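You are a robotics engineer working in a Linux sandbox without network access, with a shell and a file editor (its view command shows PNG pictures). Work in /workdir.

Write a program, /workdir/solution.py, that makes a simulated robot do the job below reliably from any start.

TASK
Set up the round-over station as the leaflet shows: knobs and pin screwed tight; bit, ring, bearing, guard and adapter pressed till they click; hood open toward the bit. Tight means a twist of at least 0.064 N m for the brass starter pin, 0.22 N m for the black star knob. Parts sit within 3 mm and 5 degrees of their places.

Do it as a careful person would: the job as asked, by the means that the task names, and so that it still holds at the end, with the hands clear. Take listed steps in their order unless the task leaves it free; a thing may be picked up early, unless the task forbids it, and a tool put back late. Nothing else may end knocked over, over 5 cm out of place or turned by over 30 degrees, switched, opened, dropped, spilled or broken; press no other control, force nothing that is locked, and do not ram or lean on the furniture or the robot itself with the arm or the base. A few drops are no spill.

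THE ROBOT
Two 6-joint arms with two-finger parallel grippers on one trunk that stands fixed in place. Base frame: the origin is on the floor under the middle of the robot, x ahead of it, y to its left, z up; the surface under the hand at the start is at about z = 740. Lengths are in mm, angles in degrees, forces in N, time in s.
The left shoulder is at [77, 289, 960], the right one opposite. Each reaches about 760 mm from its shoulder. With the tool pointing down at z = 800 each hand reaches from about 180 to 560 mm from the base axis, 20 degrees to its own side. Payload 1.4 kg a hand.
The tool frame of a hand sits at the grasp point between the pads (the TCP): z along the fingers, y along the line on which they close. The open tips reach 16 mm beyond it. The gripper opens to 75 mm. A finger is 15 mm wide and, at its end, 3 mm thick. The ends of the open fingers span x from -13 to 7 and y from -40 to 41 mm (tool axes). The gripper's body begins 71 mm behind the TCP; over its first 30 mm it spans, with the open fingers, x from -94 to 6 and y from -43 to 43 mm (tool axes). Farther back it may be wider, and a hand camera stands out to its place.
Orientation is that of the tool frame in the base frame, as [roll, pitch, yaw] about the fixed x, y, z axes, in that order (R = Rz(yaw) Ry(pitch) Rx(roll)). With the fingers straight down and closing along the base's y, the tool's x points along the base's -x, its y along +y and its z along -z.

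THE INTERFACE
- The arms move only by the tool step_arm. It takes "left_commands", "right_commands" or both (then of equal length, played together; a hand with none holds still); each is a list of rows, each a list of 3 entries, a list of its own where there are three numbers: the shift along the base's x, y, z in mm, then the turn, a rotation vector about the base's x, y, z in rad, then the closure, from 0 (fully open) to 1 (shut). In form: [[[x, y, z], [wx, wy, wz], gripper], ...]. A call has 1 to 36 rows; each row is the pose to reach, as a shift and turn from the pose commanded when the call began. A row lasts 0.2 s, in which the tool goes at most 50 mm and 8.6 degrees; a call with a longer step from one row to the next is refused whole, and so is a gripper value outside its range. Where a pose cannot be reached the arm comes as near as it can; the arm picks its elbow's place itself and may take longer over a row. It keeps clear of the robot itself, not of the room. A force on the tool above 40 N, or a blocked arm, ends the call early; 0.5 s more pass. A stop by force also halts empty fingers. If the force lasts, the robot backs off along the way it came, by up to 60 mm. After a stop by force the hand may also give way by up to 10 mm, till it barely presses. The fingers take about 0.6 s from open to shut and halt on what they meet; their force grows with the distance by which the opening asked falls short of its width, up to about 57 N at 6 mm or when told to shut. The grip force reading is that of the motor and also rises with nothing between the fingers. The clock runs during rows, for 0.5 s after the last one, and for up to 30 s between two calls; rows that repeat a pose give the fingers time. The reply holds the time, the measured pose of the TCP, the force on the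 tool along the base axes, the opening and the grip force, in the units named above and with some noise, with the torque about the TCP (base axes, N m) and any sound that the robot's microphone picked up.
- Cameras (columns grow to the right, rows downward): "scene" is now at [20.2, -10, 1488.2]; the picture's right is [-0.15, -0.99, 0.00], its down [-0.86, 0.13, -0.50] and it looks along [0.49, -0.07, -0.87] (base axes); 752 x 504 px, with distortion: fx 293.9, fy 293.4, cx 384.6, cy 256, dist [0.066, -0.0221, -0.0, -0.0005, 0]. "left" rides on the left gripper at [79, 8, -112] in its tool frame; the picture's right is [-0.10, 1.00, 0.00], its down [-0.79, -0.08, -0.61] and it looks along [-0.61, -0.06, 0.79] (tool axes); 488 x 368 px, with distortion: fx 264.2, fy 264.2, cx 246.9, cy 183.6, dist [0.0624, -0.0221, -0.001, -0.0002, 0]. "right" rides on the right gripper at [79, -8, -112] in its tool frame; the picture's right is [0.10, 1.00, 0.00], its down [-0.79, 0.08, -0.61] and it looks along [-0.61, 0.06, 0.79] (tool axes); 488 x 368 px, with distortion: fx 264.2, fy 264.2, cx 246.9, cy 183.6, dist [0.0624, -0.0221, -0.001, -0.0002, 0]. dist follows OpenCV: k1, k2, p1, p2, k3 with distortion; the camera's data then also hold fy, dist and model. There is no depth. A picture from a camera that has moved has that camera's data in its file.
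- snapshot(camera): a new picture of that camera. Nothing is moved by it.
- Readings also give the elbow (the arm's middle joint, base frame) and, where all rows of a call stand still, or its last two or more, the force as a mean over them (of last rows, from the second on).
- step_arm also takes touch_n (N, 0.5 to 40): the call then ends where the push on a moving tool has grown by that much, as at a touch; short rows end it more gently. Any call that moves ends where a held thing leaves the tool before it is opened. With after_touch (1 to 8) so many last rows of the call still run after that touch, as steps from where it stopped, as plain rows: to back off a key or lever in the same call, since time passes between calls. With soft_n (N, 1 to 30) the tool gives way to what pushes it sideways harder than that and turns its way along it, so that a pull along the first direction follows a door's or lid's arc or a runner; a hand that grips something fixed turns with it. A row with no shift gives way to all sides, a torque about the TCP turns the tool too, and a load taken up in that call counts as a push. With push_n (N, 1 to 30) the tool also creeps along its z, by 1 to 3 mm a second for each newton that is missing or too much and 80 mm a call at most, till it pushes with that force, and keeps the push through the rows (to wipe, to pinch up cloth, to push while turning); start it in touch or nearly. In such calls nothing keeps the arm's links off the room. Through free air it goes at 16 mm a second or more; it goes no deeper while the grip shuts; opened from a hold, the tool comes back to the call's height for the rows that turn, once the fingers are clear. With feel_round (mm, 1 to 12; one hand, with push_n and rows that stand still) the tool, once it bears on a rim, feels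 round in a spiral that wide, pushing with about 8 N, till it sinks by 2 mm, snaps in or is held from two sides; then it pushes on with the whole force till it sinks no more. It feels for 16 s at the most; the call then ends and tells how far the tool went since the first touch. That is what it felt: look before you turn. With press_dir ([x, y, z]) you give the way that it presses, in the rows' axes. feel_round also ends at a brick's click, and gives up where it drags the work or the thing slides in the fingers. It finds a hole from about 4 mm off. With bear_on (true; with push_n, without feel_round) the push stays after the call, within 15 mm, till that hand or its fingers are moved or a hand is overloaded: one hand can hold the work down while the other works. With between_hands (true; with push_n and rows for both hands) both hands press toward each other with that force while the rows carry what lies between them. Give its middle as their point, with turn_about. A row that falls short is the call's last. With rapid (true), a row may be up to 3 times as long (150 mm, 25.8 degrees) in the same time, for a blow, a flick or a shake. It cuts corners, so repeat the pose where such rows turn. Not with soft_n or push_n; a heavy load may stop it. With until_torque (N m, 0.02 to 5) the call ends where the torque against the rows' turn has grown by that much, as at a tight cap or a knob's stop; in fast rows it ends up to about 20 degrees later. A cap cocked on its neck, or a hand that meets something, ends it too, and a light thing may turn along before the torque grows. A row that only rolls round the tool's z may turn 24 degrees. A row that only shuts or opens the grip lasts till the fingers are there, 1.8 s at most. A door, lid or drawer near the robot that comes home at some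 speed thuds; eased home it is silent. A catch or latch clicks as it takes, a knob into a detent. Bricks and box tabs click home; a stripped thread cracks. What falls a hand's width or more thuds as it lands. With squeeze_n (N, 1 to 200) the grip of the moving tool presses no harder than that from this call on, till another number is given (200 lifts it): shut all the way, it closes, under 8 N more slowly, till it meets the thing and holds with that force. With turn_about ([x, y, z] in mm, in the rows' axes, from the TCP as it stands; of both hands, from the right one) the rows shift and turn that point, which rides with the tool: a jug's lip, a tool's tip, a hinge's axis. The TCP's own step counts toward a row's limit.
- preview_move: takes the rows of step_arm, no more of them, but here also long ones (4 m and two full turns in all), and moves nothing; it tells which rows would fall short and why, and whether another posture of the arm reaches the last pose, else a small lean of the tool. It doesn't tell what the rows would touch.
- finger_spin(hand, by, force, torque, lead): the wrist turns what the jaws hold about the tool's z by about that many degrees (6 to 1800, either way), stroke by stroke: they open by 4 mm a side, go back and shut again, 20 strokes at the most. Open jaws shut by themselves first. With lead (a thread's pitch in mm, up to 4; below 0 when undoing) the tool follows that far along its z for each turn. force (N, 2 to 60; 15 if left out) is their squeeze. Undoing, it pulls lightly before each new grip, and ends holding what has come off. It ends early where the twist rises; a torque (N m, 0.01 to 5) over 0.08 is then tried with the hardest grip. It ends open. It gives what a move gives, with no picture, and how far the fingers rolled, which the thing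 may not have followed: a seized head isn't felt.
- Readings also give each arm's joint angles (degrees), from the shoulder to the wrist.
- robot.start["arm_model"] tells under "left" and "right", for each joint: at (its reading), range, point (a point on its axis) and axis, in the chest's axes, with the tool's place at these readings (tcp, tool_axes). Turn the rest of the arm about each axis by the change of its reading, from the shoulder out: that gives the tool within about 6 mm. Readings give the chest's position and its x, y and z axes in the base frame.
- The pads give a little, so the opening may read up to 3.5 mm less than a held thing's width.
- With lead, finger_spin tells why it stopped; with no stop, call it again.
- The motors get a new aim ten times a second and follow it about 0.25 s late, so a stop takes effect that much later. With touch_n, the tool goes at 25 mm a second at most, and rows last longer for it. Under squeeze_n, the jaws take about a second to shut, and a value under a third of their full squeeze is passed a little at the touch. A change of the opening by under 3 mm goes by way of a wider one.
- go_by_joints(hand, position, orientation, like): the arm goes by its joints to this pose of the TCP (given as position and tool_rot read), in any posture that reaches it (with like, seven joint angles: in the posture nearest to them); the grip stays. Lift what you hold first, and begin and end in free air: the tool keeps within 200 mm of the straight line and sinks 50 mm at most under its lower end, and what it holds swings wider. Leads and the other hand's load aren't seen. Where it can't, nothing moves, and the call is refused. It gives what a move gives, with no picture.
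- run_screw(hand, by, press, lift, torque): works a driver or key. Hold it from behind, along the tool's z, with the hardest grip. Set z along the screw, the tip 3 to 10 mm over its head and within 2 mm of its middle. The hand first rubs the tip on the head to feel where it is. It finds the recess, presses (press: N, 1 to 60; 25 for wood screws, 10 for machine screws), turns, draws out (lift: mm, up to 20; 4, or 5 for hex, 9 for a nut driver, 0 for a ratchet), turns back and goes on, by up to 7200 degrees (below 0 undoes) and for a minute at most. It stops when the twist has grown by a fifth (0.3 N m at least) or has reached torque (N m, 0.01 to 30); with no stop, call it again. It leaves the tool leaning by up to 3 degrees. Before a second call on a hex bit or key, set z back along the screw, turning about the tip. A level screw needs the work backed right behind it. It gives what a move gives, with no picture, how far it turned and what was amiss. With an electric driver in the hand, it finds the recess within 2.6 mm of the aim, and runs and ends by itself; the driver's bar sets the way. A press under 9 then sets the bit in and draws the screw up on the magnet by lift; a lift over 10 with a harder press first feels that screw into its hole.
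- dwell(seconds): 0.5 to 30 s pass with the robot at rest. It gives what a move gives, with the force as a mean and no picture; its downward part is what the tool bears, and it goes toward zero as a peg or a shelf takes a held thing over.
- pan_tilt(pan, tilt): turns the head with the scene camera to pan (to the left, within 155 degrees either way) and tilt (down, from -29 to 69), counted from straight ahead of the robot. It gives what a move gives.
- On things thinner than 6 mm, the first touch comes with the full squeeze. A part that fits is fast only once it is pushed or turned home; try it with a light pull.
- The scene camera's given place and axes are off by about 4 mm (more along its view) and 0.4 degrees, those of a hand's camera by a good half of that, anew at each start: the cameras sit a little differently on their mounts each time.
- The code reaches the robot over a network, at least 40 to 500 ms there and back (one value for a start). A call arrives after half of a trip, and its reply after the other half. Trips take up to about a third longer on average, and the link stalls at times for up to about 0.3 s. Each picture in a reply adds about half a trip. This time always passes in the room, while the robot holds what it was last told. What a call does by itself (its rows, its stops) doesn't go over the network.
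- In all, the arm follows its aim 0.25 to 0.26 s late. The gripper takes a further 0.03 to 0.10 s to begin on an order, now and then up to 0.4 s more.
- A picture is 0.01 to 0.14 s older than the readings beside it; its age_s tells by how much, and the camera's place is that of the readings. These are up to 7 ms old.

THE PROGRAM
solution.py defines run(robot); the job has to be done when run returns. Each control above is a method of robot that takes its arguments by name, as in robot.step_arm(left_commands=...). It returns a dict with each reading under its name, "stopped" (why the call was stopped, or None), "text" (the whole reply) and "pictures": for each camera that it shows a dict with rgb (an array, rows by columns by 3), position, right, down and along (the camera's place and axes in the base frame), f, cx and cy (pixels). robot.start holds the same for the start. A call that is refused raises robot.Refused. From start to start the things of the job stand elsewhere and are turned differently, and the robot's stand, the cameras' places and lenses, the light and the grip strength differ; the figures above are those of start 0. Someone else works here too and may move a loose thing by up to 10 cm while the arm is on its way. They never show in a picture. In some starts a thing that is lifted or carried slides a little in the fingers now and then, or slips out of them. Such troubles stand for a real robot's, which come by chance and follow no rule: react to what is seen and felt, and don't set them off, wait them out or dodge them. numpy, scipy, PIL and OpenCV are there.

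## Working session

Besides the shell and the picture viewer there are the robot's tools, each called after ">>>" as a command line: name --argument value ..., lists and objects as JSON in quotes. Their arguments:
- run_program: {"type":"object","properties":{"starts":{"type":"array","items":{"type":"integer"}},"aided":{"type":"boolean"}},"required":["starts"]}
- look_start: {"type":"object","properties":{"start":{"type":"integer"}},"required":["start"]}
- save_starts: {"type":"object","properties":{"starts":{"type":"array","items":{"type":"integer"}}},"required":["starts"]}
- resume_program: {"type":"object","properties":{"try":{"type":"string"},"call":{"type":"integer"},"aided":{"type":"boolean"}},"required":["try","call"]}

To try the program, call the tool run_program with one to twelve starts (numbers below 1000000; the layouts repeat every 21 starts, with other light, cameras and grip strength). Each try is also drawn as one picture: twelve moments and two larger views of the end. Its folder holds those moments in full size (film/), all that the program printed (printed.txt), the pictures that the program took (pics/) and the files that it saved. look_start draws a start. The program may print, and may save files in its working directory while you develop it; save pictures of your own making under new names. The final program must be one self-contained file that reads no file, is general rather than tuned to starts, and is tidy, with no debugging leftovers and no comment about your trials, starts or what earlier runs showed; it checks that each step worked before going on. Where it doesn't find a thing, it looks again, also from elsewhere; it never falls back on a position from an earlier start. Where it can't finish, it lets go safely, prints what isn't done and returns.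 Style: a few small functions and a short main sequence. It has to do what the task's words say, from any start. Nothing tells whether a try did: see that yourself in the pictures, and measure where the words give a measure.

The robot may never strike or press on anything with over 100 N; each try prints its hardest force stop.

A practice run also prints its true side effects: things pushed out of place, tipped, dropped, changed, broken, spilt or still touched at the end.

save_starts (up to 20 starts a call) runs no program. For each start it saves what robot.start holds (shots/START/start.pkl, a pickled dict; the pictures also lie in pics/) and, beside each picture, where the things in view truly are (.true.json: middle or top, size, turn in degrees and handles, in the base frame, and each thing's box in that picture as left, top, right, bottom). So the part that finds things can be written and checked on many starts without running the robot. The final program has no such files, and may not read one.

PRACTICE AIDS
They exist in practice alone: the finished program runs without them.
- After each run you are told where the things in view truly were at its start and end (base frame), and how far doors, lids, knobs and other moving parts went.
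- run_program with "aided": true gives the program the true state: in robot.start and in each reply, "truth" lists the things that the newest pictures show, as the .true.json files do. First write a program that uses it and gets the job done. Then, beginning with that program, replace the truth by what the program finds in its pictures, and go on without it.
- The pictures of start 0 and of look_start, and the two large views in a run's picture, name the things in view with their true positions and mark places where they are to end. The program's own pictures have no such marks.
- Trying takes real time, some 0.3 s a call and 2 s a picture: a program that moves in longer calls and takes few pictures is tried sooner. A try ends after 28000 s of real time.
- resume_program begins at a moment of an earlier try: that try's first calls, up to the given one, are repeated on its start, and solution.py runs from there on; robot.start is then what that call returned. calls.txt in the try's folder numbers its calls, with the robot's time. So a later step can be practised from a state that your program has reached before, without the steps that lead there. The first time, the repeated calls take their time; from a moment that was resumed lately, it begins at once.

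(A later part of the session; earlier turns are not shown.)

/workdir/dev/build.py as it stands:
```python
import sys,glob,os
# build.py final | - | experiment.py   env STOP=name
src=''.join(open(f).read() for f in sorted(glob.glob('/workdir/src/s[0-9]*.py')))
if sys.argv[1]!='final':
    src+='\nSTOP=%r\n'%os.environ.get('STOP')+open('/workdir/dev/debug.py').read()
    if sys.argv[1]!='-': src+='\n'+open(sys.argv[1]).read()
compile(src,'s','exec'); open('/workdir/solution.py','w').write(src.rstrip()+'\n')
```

```bash
cd /workdir/src; cat s6_job.py
```

```text
# ---------------------------------------------------------------- finding things

def upright(first, last, gap, lift=0):
    return [at(z=lift, yaw=yaw) for yaw in degrees(first, last, gap)]


WHERE = {
    "plate": ((330, 600, -250, 150), upright(-20, 20, 5, 39.8)),
    "leaflet": ((560, 850, -400, 150), upright(-21, 21, 3)),
    "other leaflet": ((560, 850, 150, 800), upright(-21, 21, 3)),
    "holder": ((280, 680, 0, 480), upright(-45, 45, 5)),
    "fence": ((280, 700, -580, -150), upright(50, 130, 4)),
    "adapter": ((200, 720, -520, 100), [at()]),
    "hood": ((180, 680, -520, 100), upright(-180, 165, 15)),
}


def overview(cell, names):
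    """Find things on the table with the head's camera, turning it for those that are missed."""
    for hand in HANDS:
        cell.park(hand)
    for pan, tilt in ((0, 60), (-15, 54), (15, 54)):
        cell.take(cell.robot.pan_tilt(pan=pan, tilt=tilt))
        picture = cell.snapshot("scene")
        names = [name for name in names
                 if not search(cell.world, picture, name, (*WHERE[name][0], TABLE + 1), WHERE[name][1])]
        if not any("leaflet" not in name for name in names):
            return
    if "plate" in names or "holder" in names:
        raise Trouble("not found: " + ", ".join(names))


def survey(cell):
    for name, (area, _) in WHERE.items():
        cell.world.put(name, None, at(np.mean(area[:2]), np.mean(area[2:]), NOWHERE), STANDING)
    for name, rest in ON_HOLDER.items():
        cell.world.put(name, "holder", rest, SEATED)
    overview(cell, WHERE)


def viewpoint(world, name, spot, height, eyes, yaw):
    """The easiest hand and tool pose with a free view of a spot: from above and away from these eyes, or along a yaw."""
    obstacles, views = world.scene([name, *HANDS]), []
    spot = surface(world, name, [spot])[0] + (0, 0, 15)
    angles = np.array(list(product(degrees(-90, 90, 30), degrees(-20, 55, 15))))
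    poses = np.array([tool(*spot, *pair) @ at(0, 0, -height) for pair in angles])
    wishes = abs(angles + (0, .2)) @ (.3, .8) if yaw is None else abs(angles - (yaw, .45)) @ (5, 8)
    for hand in HANDS:
        for T, cost in zip(poses, strain(hand, poses, obstacles, 75, (0,)) + wishes):
            eye = (T @ world.rest[hand + " camera"])[:3, 3]
            hidden = cast(obstacles, eye, unit(spot - eye)[None])[0][0] < norm(spot - eye)
            views.append((cost + 3 * hidden + 5 * any(norm(eye - other) < 80 for other in eyes), hand, T))
    return min(views, key=lambda view: view[0])


def resting_poses(kind):
    gap = min(20, 600 / norm(corners_of(kind) - centre_of(kind), axis=1).max())
    return [at(yaw=yaw) @ stance for stance in stances(kind)
            for yaw in degrees(0, 0 if kind in ROUND and abs(stance[2, 2]) > .99 else 359, gap)]


def guesses_for(world, name, last):
    """Poses that a part may have: about as it was last seen, or in a place that is made for it."""
    middle = at(*carry(last, centre_of(name)))
    turned = [middle @ at(yaw=yaw) @ inv(middle) @ last for yaw in degrees(0, 270, 90)]
    return turned + [raised(world.pose(place.base) @ place.rest, place.short) for place in homes(world, name)]


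def view(cell, name, spot, height, eyes, yaw=None):
    """Point a hand's camera at a spot. Returns that hand, or None if neither gets there."""
    cost, hand, T = viewpoint(cell.world, name, spot, height, eyes, yaw)
    if np.isinf(cost):
        return None
    cell.park(other_than(hand))
    cell.closure[hand] = 0
    cell.travel(hand, T)
    eyes.append(cell.world.pose(hand + " camera")[:3, 3])
    return hand


def examine(cell, name, spot, last, eyes):
    """Search round a spot with the hands' cameras, until two views from different sides agree."""
    world, kind, found, chances = cell.world, kind_of(name), False, 1
    marks = np.array([(0, 0, 0), (0, 0, 30 * (kind not in FLAT)), (30 * (kind not in (*ROUND, "hood")), 0, 0)])
    for _ in range(5):
        reach, height = (40, 90) if found else (130, 140)
        hand = chances and view(cell, name, spot, height, eyes)
        if not hand:
            return False
        cell.look(hand, base="holder")
        area = (spot[0] - reach, spot[0] + reach, spot[1] - reach, spot[1] + reach, np.inf)
        if not search(world, cell.picture, name, area, resting_poses(kind), guesses_for(world, name, last), 50):
            chances -= 1
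        elif found and norm(carry(world.pose(name), marks) - carry(last, marks), axis=1).max() < 7:
            return True
        else:
            last, found, chances = world.pose(name), True, chances + (not found)
            spot = carry(last, centre_of(name))[:2]
    return False


def locate(cell, name):
    """Find a part anew: where it was last, then farther and farther off. Returns whether it was found."""
    world, eyes = cell.world, []
    if world.parent[name] == "holder":
        overview(cell, ["holder"])
    last = world.pose(name)
    centre = carry(last, centre_of(name))[:2]
    grid = sorted(product((270, 430, 590), range(-510, 520, 170)), key=lambda spot: norm(spot - centre))
    for spot in (centre, centre, *grid) * 2:
        world.put(name, None, at(*centre, NOWHERE), STANDING)
        if examine(cell, name, spot, last, eyes):
            return True
    return False


def sight(cell, hand, name, base="plate"):
    """Make sure of a part's pose. Returns whether the base matches its model as well."""
    shares = cell.look(hand, name, base)
    if not shares[name] >= SEEN:
        raise Lost(f"the {name} is not where it should be")
    return shares.get(cell.world.root(base)) != 0


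def wall_shading(world, picture, T):
    """How much brighter the hood's side toward -x of T is at the top than at the foot; 0 if it doesn't show.

    A wall gets brighter upward, while the opening leads into shadow.
    """
    camera = world.pose(picture.frame)
    points = carry(T, np.array(list(product([-29], range(-20, 21, 2), (6, 28)))))
    pixels, rays = picture.pixels(carry(inv(camera), points)), points - camera[:3, 3]
    free = cast(world.scene(["hood"]), camera[:3, 3], unit(rays))[0] > norm(rays, axis=1)
    shown = (free & picture.inside(pixels) & (unit(rays) @ T[:3, 0] > .3)).reshape(-1, 2).all(1)
    if shown.sum() < 8:
        return 0
    u, v = pixels.reshape(-1, 2, 2)[shown].round().astype(int).T
    foot, top = picture.rgb[v, u].mean((1, 2)) + 10
    return np.log(top / foot)


def find_opening(cell):
    """Look at one side of the hood after another, until the open one or all the others were seen."""
    world, turns, walls = cell.world, upright(0, 270, 90), np.zeros(4)
    yaws = np.array([yaw_of(world.pose("hood") @ turn) for turn in turns])
    for side in np.argsort(abs(yaws)):
        if not walls[side] and walls.min() > -.15 and (walls > .08).sum() < 3:
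            hand = view(cell, "hood", world.pose("hood")[:2, 3], 80, [], yaws[side])
            if hand:
                sight(cell, hand, "hood")
                walls += [wall_shading(world, cell.picture, world.pose("hood") @ turn) for turn in turns]
    base = world.parent["hood"]
    world.put("hood", base, inv(world.pose(base)) @ world.pose("hood") @ turns[walls.argmin()], NUDGED)


# ---------------------------------------------------------------- taking and placing

def lower(cell, hand, name, goal, stop, entry=-9, most=6):
    """Steer the tool or its part down to `stop` over a goal, until a push or a click. Returns the height reached.

    It waits over the guide's entry till it is in line, and goes straight on from there.
    """
    waits, clicks = 0, cell.sounds.count("snap")
    for _ in range(40):
        miss = cell.miss(name, goal())
        height, aside = -miss[2], norm(miss[:2])
        if abs(height - stop) < (.8 if stop < 5 else 2) or cell.force(hand)[2] > most or cell.sounds.count("snap") > clicks:
            break
        stride = min(height - stop, max(3, .7 * (height - max(entry + 2, -2))))
        if entry + 1 < height < entry + 6 and aside > .8 and waits < 5:
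            stride, waits = height - entry - 3, waits + 1
        elif entry + 6 < height and aside > 4.5 and waits < 2:
            stride, waits = min(stride, 0), waits + 1
        step = miss * (.9 if aside > 3 else .6) * (height > entry + 1)
        if cell.nudge(hand, name, np.r_[step[:2], -stride, step[3:]], max(1.6, stride / 3)):
            raise Trouble(f"the {hand} hand is blocked")
    return -cell.miss(name, goal())[2]


def end_of(world, move):
    return world.pose(move.place.base) @ move.end


def is_in(world, move):
    """Whether the part has entered its guide, or rests on the table where it should."""
    end, T, place = end_of(world, move), world.pose(move.name), move.place
    step = step_between(end, T)
    turned = tilt_of(inv(end) @ T) / 2 if kind_of(move.name) in ROUND else norm(step[3:])
    across = 12 if place.base == "table" else np.clip(place.entry - place.short, 2.5, 4.5)
    return abs(step[2]) < ((place.short + place.entry) / 2 or 4) and norm(step[:2]) < across and turned < 6 * DEG


def is_screwed(move):
    return move.final and kind_of(move.name) in THREADS


def on_thread(world, move):
    """Whether a screw stands in its seat, where it may not be pulled."""
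    off = inv(end_of(world, move)) @ world.pose(move.name)
    near = norm(off[:2, 3]) < 5 and off[2, 3] < move.place.entry - 1 and tilt_of(off) < 12 * DEG
    return is_screwed(move) and near


def placed(world, move):
    return is_in(world, move) or on_thread(world, move)


def hold_now(world, move):
    return inv(world.pose(move.name)) @ world.pose(move.hand)


def grasp(cell, move):
    world, name, hand = cell.world, move.name, move.hand
    goal = lambda: world.pose(name) @ move.hold
    cell.park(other_than(hand))
    cell.closure[hand] = 1 - move.grip.wide / 75
    cell.travel(hand, raised(goal(), 48))
    sight(cell, hand, name)
    lower(cell, hand, hand, goal, 22)
    sight(cell, hand, name)
    if lower(cell, hand, hand, goal, 0) > 3:
        raise Trouble(f"the fingers met something beside the {name}")
    cell.jaws(hand, 0)
    if not -6 < world.opening[hand] - move.grip.width < 4:
        raise Lost(f"the fingers missed the {name}")
    world.attach(name, hand, doubt(1.2, 1, 2, 4))


def lift(cell, move):
    if cell.shift(move.hand, (0, 0, 40), 5, 2, touch_n=20):
        raise Trouble(f"the {move.name} does not come free")
    sight(cell, move.hand, move.name)
    pads = [carry(hold, np.array([0, 0, 10])) for hold in (move.hold, hold_now(cell.world, move))]
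    if norm(pads[0] - pads[1]) > 9:
        raise Trouble(f"the {move.name} slid in the fingers")


def next_aim(misses):
    """Where a guide most likely is, given the offsets at which the part landed on its rim."""
    grid = np.array(list(product(np.linspace(-3, 3, 25), repeat=2)))
    near = lambda offset, width: np.exp(-.5 * np.square((grid - offset) / width).sum(1))
    return grid[np.prod([near(0, 1)] + [1 - .7 * near(miss, .6) for miss in misses], 0).argmax()]


def hover(cell, move, goal):
    """Carry the part to where it hangs free over a goal."""
    world, name, hand = cell.world, move.name, move.hand
    poses = np.array([raised(goal, move.place.entry + height) for height in range(30, 75, 6)])
    T = poses[np.minimum(gaps_at(world.scene([hand, name]), poses, thing_points(name)), 12).argmax()]
    cell.travel(hand, T @ inv(world.pose(name)) @ world.pose(hand), 20)
    sight(cell, hand, name, move.place.base)


def still_fits(world, move):
    """Whether the hand can bring the part to its place as it now holds it."""
    there = raised(end_of(world, move), move.place.short + 3) @ hold_now(world, move)
    cost = strain(move.hand, there[None], world.scene([move.name, *HANDS]), world.opening[move.hand], (0,))[0]
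    return np.isfinite(cost) or distance(hold_now(world, move), move.hold, 50) < 5


def insert(cell, move):
    """Set the part into its guide; where it lands on the rim, lift it and aim anew."""
    world, name, hand, place, misses = cell.world, move.name, move.hand, move.place, []
    beside = lambda: world.pose(place.base) @ at(place.aside) @ move.end
    leaning = at(-place.aside / 6) @ move.end @ pose(turn=(0, place.aside / 6 * DEG, 0))
    goal = lambda: at(*next_aim(misses)) @ world.pose(place.base) @ leaning
    stop = place.short if move.final and name in PRESSED else -4
    hover(cell, move, beside())
    for attempt in range(12):
        if not still_fits(world, move):
            raise Trouble(f"the {name} has shifted too far in the fingers")
        lower(cell, hand, name, beside, place.entry + 9)
        sight(cell, hand, name, place.base)
        over = cell.aim[hand]
        lower(cell, hand, name, goal, stop, place.entry, min(5 + attempt / 2, 8))
        world.may_tip(name, 3 * DEG)
        entered = sight(cell, hand, name, place.base) and placed(world, move) or cell.latched()
        misses.append(-cell.miss(name, end_of(world, move))[:2])
        if entered and (not is_screwed(move) or takes_thread(cell, move)):
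            return
        cell.shift(hand, (0, 0, max(0, over[2, 3] + 2 - cell.aim[hand][2, 3])), 3, 0)
        cell.shift(hand, step_between(cell.aim[hand], raised(over, 2)), 10, 2)
        world.may_tip(name, 3 * DEG)
    raise Trouble(f"the {name} does not go in")


def press(cell, hand):
    """Push straight down, harder each time, until the click."""
    for force in (8, 12, 15):
        if not cell.latched():
            cell.send(hand, [cell.aim[hand]], 9, push_n=force, press_dir=[0, 0, -1], bear_on=True)


def let_go(cell, move):
    world, name, hand = cell.world, move.name, move.hand
    if cell.force(hand)[2] > 5 and name not in PRESSED:
        cell.shift(hand, (0, 0, cell.force(hand)[2] / 2), 3, 2)
    off = inv(end_of(world, move)) @ world.pose(name)
    world.put(name, move.place.base, move.end @ at(yaw=yaw_of(off)), doubt(max(1.5, norm(off[:2, 3])), 2, 4, 3))
    cell.jaws(hand, world.opening[hand] + 10, 1.5 * (move.final and name in PRESSED))


def press_ring(cell, move):
    """Push it flush with the fingertips."""
    cell.shift(move.hand, (0, 0, 14), 5, 2)
    cell.jaws(move.hand, 43)
    goal = lambda: raised(end_of(cell.world, move), 6.4 - move.grip.low) @ move.hold
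    lower(cell, move.hand, move.hand, goal, 4)
    press(cell, move.hand)


def leave(cell, move):
    """Lift the hand off a part and check that it sits in its place."""
    world, name, place = cell.world, move.name, move.place
    cell.shift(move.hand, (0, 0, 40), 6, 2)
    sight(cell, move.hand, name)
    if move.final:
        off = inv(end_of(world, move)) @ world.pose(name)
        if norm(off[:3, 3]) > 2.5 or tilt_of(off) > 4 * DEG or name in (*PRESSED, "ring") and not cell.latched():
            raise Trouble(f"the {name} does not sit fast in its place")
        world.put(name, place.base, move.end @ at(yaw=yaw_of(off) * (kind_of(name) in ROUND)), SEATED)


def put_down(cell, move):
    """Lower a part, however it lies in the fingers, onto a free spot of the table."""
    world, name, hand = cell.world, move.name, move.hand
    T = world.pose(move.start.base) @ move.start.rest
    spots = [(T[:2, 3], 0), *product(table_spots(world, name), degrees(-90, 90, 45))]
    tools = np.array([at(*spot, 0, yaw) @ at(*-T[:2, 3]) @ T @ move.hold for spot, yaw in spots])
    ends = tools @ inv(hold_now(world, move))
    tools[:, 2, 3] += TABLE + 2 - carry(ends[0], corners_of(name))[:, 2].min()
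    crowded = [99 * (not has_room(world, name, Place(None, end), 15)) for end in tools @ inv(hold_now(world, move))]
    end = tools[(strain(hand, tools, world.scene([name, *HANDS]), move.grip.wide) + crowded).argmin()]
    cell.travel(hand, raised(end, 50))
    lower(cell, hand, hand, lambda: end, -10, 40)


def withdraw(cell, move):
    """Get the hand empty and clear after a trouble; a part goes back to its place on the holder, or onto the table."""
    world, name, hand = cell.world, move.name, move.hand
    back = move._replace(place=move.start, end=move.start.rest, final=False)
    bases = lambda: [way.place.base for way in (move, back) if placed(world, way) and way.place.base != "table"]
    for way_out in (insert, put_down)[move.start.base == "table":]:
        if cell.held(hand) and not bases():
            with suppress(Trouble):
                way_out(cell, back)
    if cell.held(hand):
        with suppress(Trouble):
            cell.shift(hand, (0, 0, TABLE - world.pose(hand)[2, 3]), 5, touch_n=8)
        world.attach(name, next(iter(bases()), None), NUDGED)
    cell.jaws(hand, max(world.opening[hand] + 10, move.grip.wide))
    cell.shift(hand, (0, 0, 40), 6, 2)


# ---------------------------------------------------------------- screwing

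class Spindle:
    """Turns the screw in a hand about the axis of its seat, between a low and a high angle."""

    def __init__(self, cell, move):
        world, self.cell, self.hand = cell.world, cell, move.hand
        self.axis, self.hold = world.pose(move.place.base) @ move.place.rest, hold_now(world, move)
        self.height = np.clip(-cell.miss(move.name, self.axis)[2], 0, move.place.short)
        self.angle, ends = self.angle_near(0), []
        for way in (-1, 1):
            angles = self.angle + way * degrees(0, 120, 4)
            poses = np.array([self.tool_at(angle, 0) for angle in angles[1:]])
            costs = strain(move.hand, poses, world.scene([move.name, *HANDS]), move.grip.loose, (-6, 9))
            ends.append(angles[max(0, np.isinf([*costs, np.inf]).argmax() - 2)])
        middle = np.clip(np.mean(ends), self.angle - 60 * DEG, self.angle + 60 * DEG)
        self.low, self.high = max(ends[0], middle - 65 * DEG), min(ends[1], middle + 65 * DEG)

    def tool_at(self, angle, press):
        return self.axis @ at(z=self.height - press, yaw=angle) @ self.hold

    def angle_near(self, guess):
        return guess + yaw_of(at(yaw=-guess) @ inv(self.axis) @ self.cell.world.pose(self.hand) @ inv(self.hold))

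    def swing(self, last, press, pace=7, **options):
        """Turn at so many degrees a row. Returns whether the twist stopped it."""
        angles = np.linspace(self.angle, last, int(abs(last - self.angle) / (pace * DEG)) + 2)[1:]
        poses = [self.cell.reading_for(self.hand, self.tool_at(angle, press)) for angle in angles]
        stop = self.cell.send(self.hand, poses, 2, **options)
        self.angle = self.angle_near(last) if stop else last
        return "torque" in (stop or "")


def takes_thread(cell, move):
    """Turn a screw back and on again, and try with a light pull whether it holds."""
    spindle = Spindle(cell, move)
    spindle.swing(min(spindle.high, max(spindle.angle, spindle.low + 70 * DEG)), 1.5)
    spindle.swing(max(spindle.low, spindle.angle - 70 * DEG), 2.5, until_torque=.12)
    before = cell.world.pose(move.hand)
    cell.shift(move.hand, (0, 0, 9), 3, 3)
    return cell.miss(move.hand, before)[2] > -4


def screw(cell, move):
    """Turn a part down its thread in quick strokes; once the twist rises, a slow one makes it tight."""
    world, name, hand, spindle, snug = cell.world, move.name, move.hand, Spindle(cell, move), False
    for _ in range(int(9 * 2 * np.pi / max(spindle.high - spindle.low, .4))):
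        first, (twist, pace) = spindle.angle, THREADS[kind_of(name)] if snug else (.07, 7)
        stopped = spindle.swing(spindle.low, 2.5, pace, until_torque=twist)
        if stopped and snug:
            return
        spindle.height, snug = max(0, spindle.height - (first - spindle.angle) / (2 * np.pi)), stopped
        world.attach(name, move.place.base, SEATED)
        cell.jaws(hand, move.grip.loose + 2)
        spindle.swing(spindle.high, 0)
        cell.jaws(hand, 0)
        world.attach(name, hand, doubt(1, 1, 1, 3))
    raise Trouble(f"the {name} does not get tight")


# ---------------------------------------------------------------- the job

def carry_out(cell, move):
    world, name = cell.world, move.name
    grasp(cell, move)
    if not placed(world, move):
        lift(cell, move)
        insert(cell, move)
    if is_screwed(move):
        screw(cell, move)
    elif move.final and name in PRESSED:
        press(cell, move.hand)
    elif name != "ring" and -cell.miss(name, end_of(world, move))[2] > .8:
        lower(cell, move.hand, name, partial(end_of, world, move), -3, 99, 12)
    let_go(cell, move)
    if move.final and name == "ring":
        press_ring(cell, move)
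    leave(cell, move)


def mount(cell, name):
    """Bring a part into its seat. After a trouble: free the hand, find the part anew, and grip it another way."""
    world, troubles, shunned, cell.sounds = cell.world, 0, [], ""
    unsure = world.pose(name)[2, 3] < 0
    for _ in range(14):
        move = None
        try:
            if troubles > 11 or unsure and not locate(cell, name):
                break
            if name == "hood" and tilt_of(world.pose(name)) < 10 * DEG:
                find_opening(cell)
            move, unsure = next_move(world, name, shunned), False
            carry_out(cell, move)
            if move.final:
                return
        except (Trouble, cell.robot.Refused) as trouble:
            print(f"Trouble: {trouble}.")
            if move:
                shunned += [world.pose(move.start.base) @ move.start.rest @ move.hold, end_of(world, move) @ move.hold]
                withdraw(cell, move)
            troubles += 1 if move or isinstance(trouble, Lost) else 4
            unsure = isinstance(trouble, Lost) or not move or not world.parent[name]
    raise Trouble(f"the {name} could not be mounted")


def run(robot):
    cell, to_do = Cell(robot), list(SEATS)
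    try:
        survey(cell)
        while to_do:
            mount(cell, to_do[0])
            to_do.pop(0)
        print("The station is set up.")
    except (Trouble, robot.Refused) as trouble:
        print(f"Stopped: {trouble}. Not done: {', '.join(to_do)}.")
    for hand in HANDS:
        with suppress(Trouble):
            cell.park(hand)
```

```bash
cd /workdir/dev; python3 build.py -; cat debug.py; cat mkd.sh; ls /workdir
```

```text
# ======== development harness
import pickle, time, zlib, base64, traceback, sys
np.set_printoptions(precision=1, suppress=True, linewidth=200)
LOG = []; NCALL = [0]; OUT = open('trace.txt', 'w'); TRIALS = []
def ps(T): return '(%.1f %.1f %.1f y%.1f t%.1f)' % (*T[:3, 3], yaw_of(T) / DEG, tilt_of(T) / DEG)
def ms(m): return '[%.1f %.1f %.1f|%.1f %.1f %.1f]' % (*m[:3], *m[3:] / DEG)
def fs(f): return '[%.0f %.0f %.0f]' % tuple(f)
def say(*a): _print('#%d' % NCALL[0], *a, file=OUT, flush=True)
_print = print
def print(*a, **k): _print(*a, **k); say('PRINT', *a)
class Recorder:
    def __init__(s, robot): s.robot = robot; s.start = robot.start; s.Refused = robot.Refused
    def __getattr__(s, name):
        def call(**kw):
            r = getattr(s.robot, name)(**kw); NCALL[0] += 1
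            keep = dict(r); keep['pictures'] = {c: dict(p, rgb=cv2.imencode('.jpg', p['rgb'], [1, 97, cv2.IMWRITE_JPEG_SAMPLING_FACTOR, 0x111111])[1]) for c, p in (r.get('pictures') or {}).items()}
            LOG.append(dict(n=NCALL[0], call=name, kw=kw, reply=keep))
            odd = [l for l in r['text'].split('\n') if l.split(':')[0] not in r and 'joints allow' not in l] if name != 'snapshot' else []
            odd += [k[:12] + ' ' + str(r[k])[-100 if 'reach' in k else 0:][:100 if 'reach' in k else 70] for k in r if (k in ('heard', 'stopped') or 'out of reach' in k) and r[k]]
            if odd: say('    !', ' / '.join(odd)[:260])
            return r
        return call
def truth_of(word):
    return ' '.join('<%d %d %d y%d t%d>' % (*t['centre'], (t['yaw'] + 270) % 360 - 180, t['tilt']) for t in (LOG[-1]['reply'].get('truth') or []) if word in t['name'].split()[-1])
def world_now(w):
    s = w.saved(); s['P'] = s['P'].astype(np.float32); return s
def _after(owner, name, then, first=None):
    f = getattr(owner, name) if owner else globals()[name]
    def g(*a, **k):
        if first: first(*a, **k)
        r = f(*a, **k); then(r, *a, **k); return r
    setattr(owner, name, g) if owner else globals().__setitem__(name, g)
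def _looked(shares, cell, hand, name=None, base=None):
    wanted = [name] if name else []
    w = cell.world; LOG[-1].update(world=world_now(w), shares=shares)
    say('  look', 'plate %.2f' % shares.get('plate', np.nan) + (' holder %.2f' % shares['holder'] if 'holder' in shares else ''), *['%s %.2f %s %s' % (n, shares.get(n, np.nan), ps(w.pose(n)), truth_of(kind_of(n))) for n in wanted])
_after(Cell, 'look', _looked)
def _snapped(pic, cell, camera): LOG[-1].update(before=world_now(cell.world)); LOG[-1]['world'] = LOG[-1]['before']
_after(Cell, 'snapshot', _snapped)
def _nudged(r, cell, hand, name, *a, **k):
    goal = sys._getframe(2).f_locals.get('goal'); say('    v', ms(-cell.miss(name, goal())) if goal else '', fs(cell.force(hand)))
_after(Cell, 'nudge', _nudged)
def _jaws(r, cell, hand, opening, *a):
    if sys._getframe(2).f_code.co_name != 'screw' or opening == 0: say('  jaws', '%.1f' % cell.world.opening[hand], fs(cell.force(hand)))
_after(Cell, 'jaws', _jaws)
def _sent(r, cell, hand, *a, **k):
    if 'until_torque' in k or 'push_n' in k: say('    swing' if 'until_torque' in k else '  push', k.get('until_torque') or k.get('push_n'), ps(cell.world.pose(hand) @ DOWN), fs(cell.force(hand)), '<%.2f %.2f %.2f>' % tuple(cell.reply[hand + '_wrist_torque']))
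_after(Cell, 'send', _sent)
_after(None, 'evidence', lambda r, world, picture, name: TRIALS.append((r[0] * (2 - 1 / (r[1] + .001)) * r[2], r[1], r[2], world.pose(name))))
def _searched(r, world, picture, name, *a, **k):
    LOG[-1].update(world=world_now(world)); best = []
    for t in sorted(TRIALS, key=lambda t: -t[0]):
        if all(norm(step_between(t[3], b[3]) * [1, 1, 1, 20, 20, 20]) > 10 for b in best): best.append(t)
    TRIALS.clear(); say('search', name, r, ps(world.pose(name)), truth_of(kind_of(name)), ' '.join('%d/%.2f/%.2f/%d,%d,y%d,t%d' % (a, s, l, *T[:2, 3], yaw_of(T) / DEG, tilt_of(T) / DEG) for a, s, l, T in best[:3]))
_after(None, 'search', _searched)
def _moving(cell, m):
    w = cell.world; say('MOVE', m.name, m.hand, ps(w.pose(m.name) @ m.hold @ DOWN), '>', m.place.base, m.final, ps(end_of(w, m) @ m.hold @ DOWN))
_after(None, 'carry_out', lambda *a: 0, _moving)
_after(None, 'takes_thread', lambda r, cell, move: say('  thread', r, fs(cell.force(move.hand)), '%.1f' % cell.world.pose(move.hand)[2, 3]))
_after(None, 'wall_shading', lambda r, w, p, T: r and say('  wall', ps(T), '%.2f' % r))
for _n in ('insert', 'press', 'screw', 'let_go', 'leave', 'locate', 'withdraw', 'put_down'):
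    _after(None, _n, lambda *a, **k: 0, lambda *a, _n=_n, **k: say(' ', _n))
_mount = mount
def mount(cell, name):
    if STOP == name: raise SystemError('stop')
    say('== checkpoint', name); return _mount(cell, name)
_run = run
def run(robot):
    t = time.process_time()
    try: _run(Recorder(robot)); say('END cpu %.0f' % (time.process_time() - t))
    except Exception: e = traceback.format_exc(); say('FAILED', e.strip().split('\n')[-1] if 'Trouble' in e[-150:] else e[-1200:]); _print(e[-100:])
    finally: pickle.dump(LOG, open('log.pkl', 'wb'))
# mkd.sh "list or None" count seed
python3 -c "import sys; open('/tmp/d1.py','w').write(open('/workdir/dev/d1.py').read() % (sys.argv[1], int(sys.argv[2]), int(sys.argv[3])))" "$1" $2 $3 && python3 /workdir/dev/build.py /tmp/d1.py
dev
pics
runs
shots
solution.py
src
start0
```

>>> run_program --starts '[126,127,128,138]' --aided true

```text
start 126: the program ran to its end; ended at 1829 s after 676 calls; force stops 0; side effects: none; picture: runs/025_start126/film.png
truly, at the start (base frame, mm): aluminium fence middle [552.0, -369.0, 769.0], turned 4.0 degrees; grey dust hood middle [360.0, -235.0, 767.0], turned -78.0 degrees; yellow featherboard middle [523.0, 307.0, 786.0], turned -83.0 degrees; yellow featherboard middle [533.0, 225.0, 786.0], turned -83.0 degrees; yellow round-over bit middle [334.0, 290.0, 769.0], turned -83.0 degrees; red insert ring middle [452.0, 297.0, 769.0], turned -83.0 degrees; guide bearing middle [346.0, 195.0, 767.0], turned -83.0 degrees; brass starter pin middle [340.0, 242.0, 769.0], turned -83.0 degrees; orange bit guard middle [463.0, 218.0, 777.0], turned -83.0 degrees; blue hose adapter middle [605.0, -148.0, 762.0], turned -111.0 degrees; black star knob middle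 [388.0, 289.0, 786.0], turned -83.0 degrees; black star knob middle [398.0, 209.0, 786.0], turned -83.0 degrees; drilled bit holder middle [435.0, 254.0, 763.0], turned -83.0 degrees; brown slat middle [513.0, 407.0, 760.0], turned 0.0 degrees; red slat middle [513.0, 440.0, 760.0], turned 0.0 degrees
truly, at the end (base frame, mm): aluminium fence middle [493.0, -30.0, 809.0], turned -90.0 degrees; grey dust hood middle [497.0, -30.0, 807.0], turned -90.0 degrees; yellow featherboard middle [454.0, 62.0, 830.0], turned -90.0 degrees; yellow featherboard middle [455.0, -122.0, 830.0], turned -90.0 degrees; yellow round-over bit middle [440.0, -30.0, 771.0], turned -30.0 degrees; red insert ring middle [440.0, -30.0, 776.0], turned -114.0 degrees; guide bearing middle [440.0, -30.0, 791.0], turned -90.0 degrees; brass starter pin middle [390.0, -95.0, 791.0], turned 174.0 degrees; orange bit guard middle [437.0, -30.0, 829.0], turned -90.0 degrees; blue hose adapter middle [497.0, -30.0, 839.0], turned -112.0 degrees; black star knob middle [508.0, 70.0, 814.0], turned -119.0 degrees; black star knob middle [508.0, -130.0, 814.0], turned -144.0 degrees; red slat middle [513.0, 440.0, 760.0], turned 0.0 degrees; cream slat middle [513.0, 473.0, 760.0], turned 0.0 degrees; brown slat middle [513.0, 407.0, 760.0], turned 0.0 degrees; brown slat middle [513.0, 506.0, 760.0], turned 0.0 degrees
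The station is set up.

start 127: the program ran to its end; ended at 1780 s after 673 calls; force stops 0; side effects: none; picture: runs/025_start127/film.png
truly, at the start (base frame, mm): aluminium fence middle [460.0, -452.0, 769.0], turned -6.0 degrees; grey dust hood middle [294.0, -234.0, 767.0], turned -96.0 degrees; yellow featherboard middle [515.0, 197.0, 786.0], turned -94.0 degrees; yellow featherboard middle [510.0, 116.0, 786.0], turned -94.0 degrees; yellow round-over bit middle [326.0, 217.0, 769.0], turned -94.0 degrees; red insert ring middle [444.0, 201.0, 769.0], turned -94.0 degrees; guide bearing middle [320.0, 121.0, 767.0], turned -94.0 degrees; brass starter pin middle [323.0, 169.0, 769.0], turned -94.0 degrees; orange bit guard middle [440.0, 121.0, 777.0], turned -94.0 degrees; blue hose adapter middle [547.0, -343.0, 762.0], turned -118.0 degrees; black star knob middle [380.0, 205.0, 786.0], turned -94.0 degrees; black star knob middle [374.0, 125.0, 786.0], turned -94.0 degrees; brown slat middle [513.0, 406.0, 760.0], turned 0.0 degrees; cream slat middle [513.0, 373.0, 760.0], turned 0.0 degrees; red slat middle [513.0, 439.0, 760.0], turned 0.0 degrees; red slat middle [513.0, 340.0, 760.0], turned 0.0 degrees
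truly, at the end (base frame, mm): aluminium fence middle [492.0, -130.0, 809.0], turned -90.0 degrees; grey dust hood middle [496.0, -130.0, 807.0], turned -90.0 degrees; yellow featherboard middle [454.0, -38.0, 830.0], turned -90.0 degrees; yellow featherboard middle [454.0, -222.0, 830.0], turned -90.0 degrees; yellow round-over bit middle [440.0, -130.0, 771.0], turned -129.0 degrees; red insert ring middle [440.0, -130.0, 776.0], turned -125.0 degrees; guide bearing middle [440.0, -130.0, 791.0], turned -175.0 degrees; brass starter pin middle [390.0, -195.0, 791.0], turned -131.0 degrees; orange bit guard middle [436.0, -130.0, 829.0], turned -90.0 degrees; blue hose adapter middle [496.0, -130.0, 839.0], turned -93.0 degrees; black star knob middle [508.0, -30.0, 814.0], turned -159.0 degrees; black star knob middle [508.0, -230.0, 814.0], turned -169.0 degrees; red slat middle [513.0, 439.0, 760.0], turned 0.0 degrees; brown slat middle [513.0, 406.0, 760.0], turned 0.0 degrees; cream slat middle [513.0, 472.0, 760.0], turned 0.0 degrees; cream slat middle [513.0, 373.0, 760.0], turned 0.0 degrees
The station is set up.

start 128: the program ran to its end; ended at 2232 s after 827 calls; force stops 0; side effects: none; picture: runs/025_start128/film.png
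truly, at the start (base frame, mm): aluminium fence middle [508.0, -427.0, 769.0], turned -2.0 degrees; grey dust hood middle [359.0, -217.0, 767.0], turned -70.0 degrees; yellow featherboard middle [598.0, 214.0, 786.0], turned -108.0 degrees; yellow featherboard middle [572.0, 136.0, 786.0], turned -108.0 degrees; yellow round-over bit middle [421.0, 280.0, 769.0], turned -108.0 degrees; red insert ring middle [530.0, 236.0, 769.0], turned -108.0 degrees; guide bearing middle [390.0, 189.0, 767.0], turned -108.0 degrees; brass starter pin middle [405.0, 235.0, 769.0], turned -108.0 degrees; orange bit guard middle [506.0, 159.0, 777.0], turned -108.0 degrees; blue hose adapter middle [546.0, -312.0, 762.0], turned -77.0 degrees; black star knob middle [469.0, 256.0, 786.0], turned -108.0 degrees; black star knob middle [444.0, 180.0, 786.0], turned -108.0 degrees; cream slat middle [563.0, 423.0, 760.0], turned 0.0 degrees; red slat middle [563.0, 390.0, 760.0], turned 0.0 degrees; brown slat middle [563.0, 456.0, 760.0], turned 0.0 degrees; brown slat middle [563.0, 357.0, 760.0], turned 0.0 degrees
truly, at the end (base frame, mm): aluminium fence middle [543.0, -80.0, 809.0], turned -90.0 degrees; grey dust hood middle [547.0, -80.0, 807.0], turned -90.0 degrees; yellow featherboard middle [504.0, 12.0, 830.0], turned -90.0 degrees; yellow featherboard middle [505.0, -172.0, 830.0], turned -90.0 degrees; yellow round-over bit middle [490.0, -80.0, 771.0], turned -9.0 degrees; red insert ring middle [490.0, -80.0, 776.0], turned -114.0 degrees; guide bearing middle [490.0, -80.0, 791.0], turned -140.0 degrees; brass starter pin middle [440.0, -145.0, 791.0], turned -152.0 degrees; orange bit guard middle [487.0, -80.0, 829.0], turned -90.0 degrees; blue hose adapter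 middle [547.0, -80.0, 839.0], turned -53.0 degrees; black star knob middle [558.0, 20.0, 814.0], turned -154.0 degrees; black star knob middle [558.0, -180.0, 814.0], turned -168.0 degrees; cream slat middle [563.0, 423.0, 760.0], turned 0.0 degrees; brown slat middle [563.0, 456.0, 760.0], turned 0.0 degrees; red slat middle [563.0, 390.0, 760.0], turned 0.0 degrees; red slat middle [563.0, 489.0, 760.0], turned 0.0 degrees
Trouble: the bit slipped out of the fingers.
Trouble: the bit has shifted too far in the fingers.
Trouble: the right featherboard does not sit fast in its place.
The station is set up.

start 138: the program ran to its end; ended at 3478 s after 1458 calls; force stops 0; side effects: none; picture: runs/025_start138/film.png
truly, at the start (base frame, mm): aluminium fence middle [488.0, -303.0, 769.0], turned -5.0 degrees; grey dust hood middle [459.0, -186.0, 767.0], turned -88.0 degrees; yellow featherboard middle [614.0, 339.0, 786.0], turned -93.0 degrees; yellow featherboard middle [609.0, 257.0, 786.0], turned -93.0 degrees; yellow round-over bit middle [425.0, 356.0, 769.0], turned -93.0 degrees; red insert ring middle [542.0, 342.0, 769.0], turned -93.0 degrees; guide bearing middle [420.0, 260.0, 767.0], turned -93.0 degrees; brass starter pin middle [422.0, 308.0, 769.0], turned -93.0 degrees; orange bit guard middle [539.0, 262.0, 777.0], turned -93.0 degrees; blue hose adapter middle [531.0, -182.0, 762.0], turned -85.0 degrees; black star knob middle [478.0, 345.0, 786.0], turned -93.0 degrees; black star knob middle [474.0, 265.0, 786.0], turned -93.0 degrees; brown slat middle [563.0, 457.0, 760.0], turned 0.0 degrees; red slat middle [563.0, 490.0, 760.0], turned 0.0 degrees; cream slat middle [563.0, 523.0, 760.0], turned 0.0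 degrees; brown slat middle [563.0, 556.0, 760.0], turned 0.0 degrees
truly, at the end (base frame, mm): aluminium fence middle [543.0, 20.0, 809.0], turned -90.0 degrees; grey dust hood middle [547.0, 20.0, 807.0], turned -90.0 degrees; yellow featherboard middle [505.0, 112.0, 830.0], turned -90.0 degrees; yellow featherboard middle [505.0, -72.0, 830.0], turned -90.0 degrees; yellow round-over bit middle [490.0, 20.0, 771.0], turned -114.0 degrees; red insert ring middle [490.0, 20.0, 776.0], turned -56.0 degrees; brass starter pin middle [440.0, -45.0, 791.0], turned -162.0 degrees; orange bit guard middle [487.0, 20.0, 829.0], turned -91.0 degrees; blue hose adapter middle [547.0, 20.0, 839.0], turned -62.0 degrees; black star knob middle [558.0, 120.0, 814.0], turned -131.0 degrees; black star knob middle [558.0, -80.0, 814.0], turned 95.0 degrees; brown slat middle [563.0, 457.0, 760.0], turned 0.0 degrees; red slat middle [563.0, 490.0, 760.0], turned 0.0 degrees; drilled bit holder middle [519.0, 303.0, 763.0], turned -93.0 degrees; cream slat middle [563.0, 523.0, 760.0], turned 0.0 degrees; brown slat middle [563.0, 556.0, 760.0], turned 0.0 degrees
Trouble: the fingers met something beside the ring.
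Trouble: the ring does not sit fast in its place.
Trouble: the bearing does not sit fast in its place.
Trouble: the left hand stopped on its way: out of reach.
Trouble: the left featherboard does not go in.
Trouble: the guard is not where it should be.
The station is set up.
```

```bash
cd /workdir/dev; cat tr.py; grep -n "checkpoint\|PRINT\|thread\|MOVE\|END" ../runs/025_start138/trace.txt | cut -c1-200
```

```text
# tr.py run [first last] [-v]: compact trace
import sys,glob,re
a=[x for x in sys.argv[1:] if x!='-v']; full='-v' in sys.argv
lines=open(sorted(glob.glob('/workdir/runs/%s*'%a[0]))[0]+'/trace.txt').read().split('\n')
def num(x):
    if x.isdigit(): return int(x)
    return int([l for l in lines if 'checkpoint '+x in l or 'MOVE '+x in l][0].split()[0][1:])
lo=num(a[1]) if len(a)>1 else 0; hi=num(a[2]) if len(a)>2 else 1e9; n=0; out=[]
for l in lines:
    m=re.match(r'#(\d+)',l); n=int(m.group(1)) if m else n
    if lo<=n<=hi and 'checkpoint' not in l: out.append(re.sub(r' +',' ',l).replace('-0]','0]').replace('-0 ','0 '))
if not full:
    kind=lambda l:(l.split()+['',''])[1]
    o=[]
    for i,l in enumerate(out):
        nxt=kind(out[i+1]) if i+1<len(out) else ''
        if kind(l)=='v' and nxt=='v': continue
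        if kind(l) in('swing','jaws','!') and 'heard' not in l and any(kind(x)=='jaws' for x in out[i+1:i+3]) and any(kind(x)=='swing' for x in out[i+1:i+3]): continue
        o.append(l)
    out=o
print('\n'.join(x[:200] for x in out))
8:#4 == checkpoint bit
9:#4 MOVE bit left (424.4 352.0 788.7 y-15.6 t15.0) > plate True (483.9 20.0 790.6 y-36.8 t15.0)
45:#39 == checkpoint ring
46:#39 MOVE ring left (540.2 336.2 785.6 y-3.8 t19.9) > plate True (483.7 18.5 793.2 y-36.7 t20.0)
51:#44 PRINT Trouble: the fingers met something beside the ring.
54:#46 MOVE ring left (536.0 337.9 785.6 y-27.4 t19.9) > plate True (479.4 16.9 793.2 y-12.7 t20.0)
125:#126 PRINT Trouble: the ring does not sit fast in its place.
128:#128 MOVE ring left (475.2 22.9 798.2 y-48.7 t34.6) > plate True (477.4 19.1 793.0 y-24.7 t30.0)
160:#160 == checkpoint bearing
161:#160 MOVE bearing left (413.5 254.7 780.8 y-3.4 t14.9) > bit True (481.0 17.1 804.2 y-24.8 t14.9)
195:#193 PRINT Trouble: the bearing does not sit fast in its place.
198:#195 MOVE bearing left (469.0 20.9 798.5 y-12.8 t24.1) > bit True (480.5 14.9 804.2 y-0.8 t20.0)
209:#206 PRINT Trouble: the left hand stopped on its way: out of reach.
245:#241 MOVE bearing left (271.0 -46.9 757.4 y-84.0 t15.0) > bit True (484.8 19.5 804.1 y-60.7 t15.0)
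278:#274 == checkpoint pin
279:#274 MOVE pin left (416.5 302.7 788.4 y20.6 t20.0) > plate True (432.9 -44.6 810.0 y-48.5 t20.1)
298:#297   thread False [1 -1 -1] 822.7
310:#312   thread True [-2 0 -14] 817.5
353:#384 == checkpoint fence
354:#384 MOVE fence right (475.0 -338.6 785.9 y-5.4 t10.0) > table False (367.8 -317.6 785.9 y-35.4 t10.0)
378:#411 MOVE fence right (367.9 -317.6 786.1 y-35.4 t9.8) > table False (323.2 -226.5 785.9 y-65.4 t10.0)
404:#438 MOVE fence left (322.5 -224.6 785.6 y-65.2 t34.9) > plate True (506.3 23.0 825.5 y-90.4 t35.1)
441:#478 == checkpoint left knob
442:#478 MOVE left knob left (470.3 342.9 814.5 y2.9 t30.0) > plate True (550.5 119.3 841.4 y-12.2 t30.0)
467:#506   thread True [-0 -2 -14] 849.3
514:#586 == checkpoint right knob
515:#586 MOVE right knob left (468.2 264.0 814.2 y-8.8 t10.1) > table False (269.5 4.0 795.9 y-84.0 t10.0)
541:#613 MOVE right knob right (270.9 -7.4 797.0 y95.7 t35.5) > plate True (549.9 -84.6 841.2 y23.8 t35.0)
561:#640   thread True [-2 -3 -8] 851.0
613:#730 == checkpoint hood
616:#732 MOVE hood right (449.3 -188.0 794.9 y8.5 t35.1) > fence True (538.6 16.6 834.8 y14.8 t35.0)
645:#762 == checkpoint adapter
646:#762 MOVE adapter right (521.3 -183.6 784.8 y12.0 t35.0) > hood True (539.6 14.6 859.8 y35.8 t35.0)
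676:#790 == checkpoint right featherboard
677:#790 MOVE right featherboard left (605.1 255.6 815.3 y-3.3 t40.0) > fence True (499.8 -73.4 859.3 y-0.2 t40.1)
833:#972 == checkpoint left featherboard
834:#972 MOVE left featherboard left (611.8 337.2 816.1 y-3.3 t24.9) > fence True (502.2 110.5 860.1 y-0.3 t25.1)
982:#1145 PRINT Trouble: the left featherboard does not go in.
1194:#1384 MOVE left featherboard left (306.6 -54.3 769.3 y-93.0 t10.8) > fence True (500.5 110.5 858.7 y-0.3 t45.1)
1225:#1418 == checkpoint guard
1226:#1418 MOVE guard left (555.2 259.1 799.2 y-3.1 t25.0) > fence True (502.0 18.4 851.1 y-0.3 t25.1)
1228:#1420 PRINT Trouble: the guard is not where it should be.
1237:#1429 MOVE guard left (562.2 310.6 787.0 y134.0 t49.0) > fence True (507.6 22.4 852.6 y89.8 t20.0)
1264:#1456 PRINT The station is set up.
1265:#1458 END cpu 392
```

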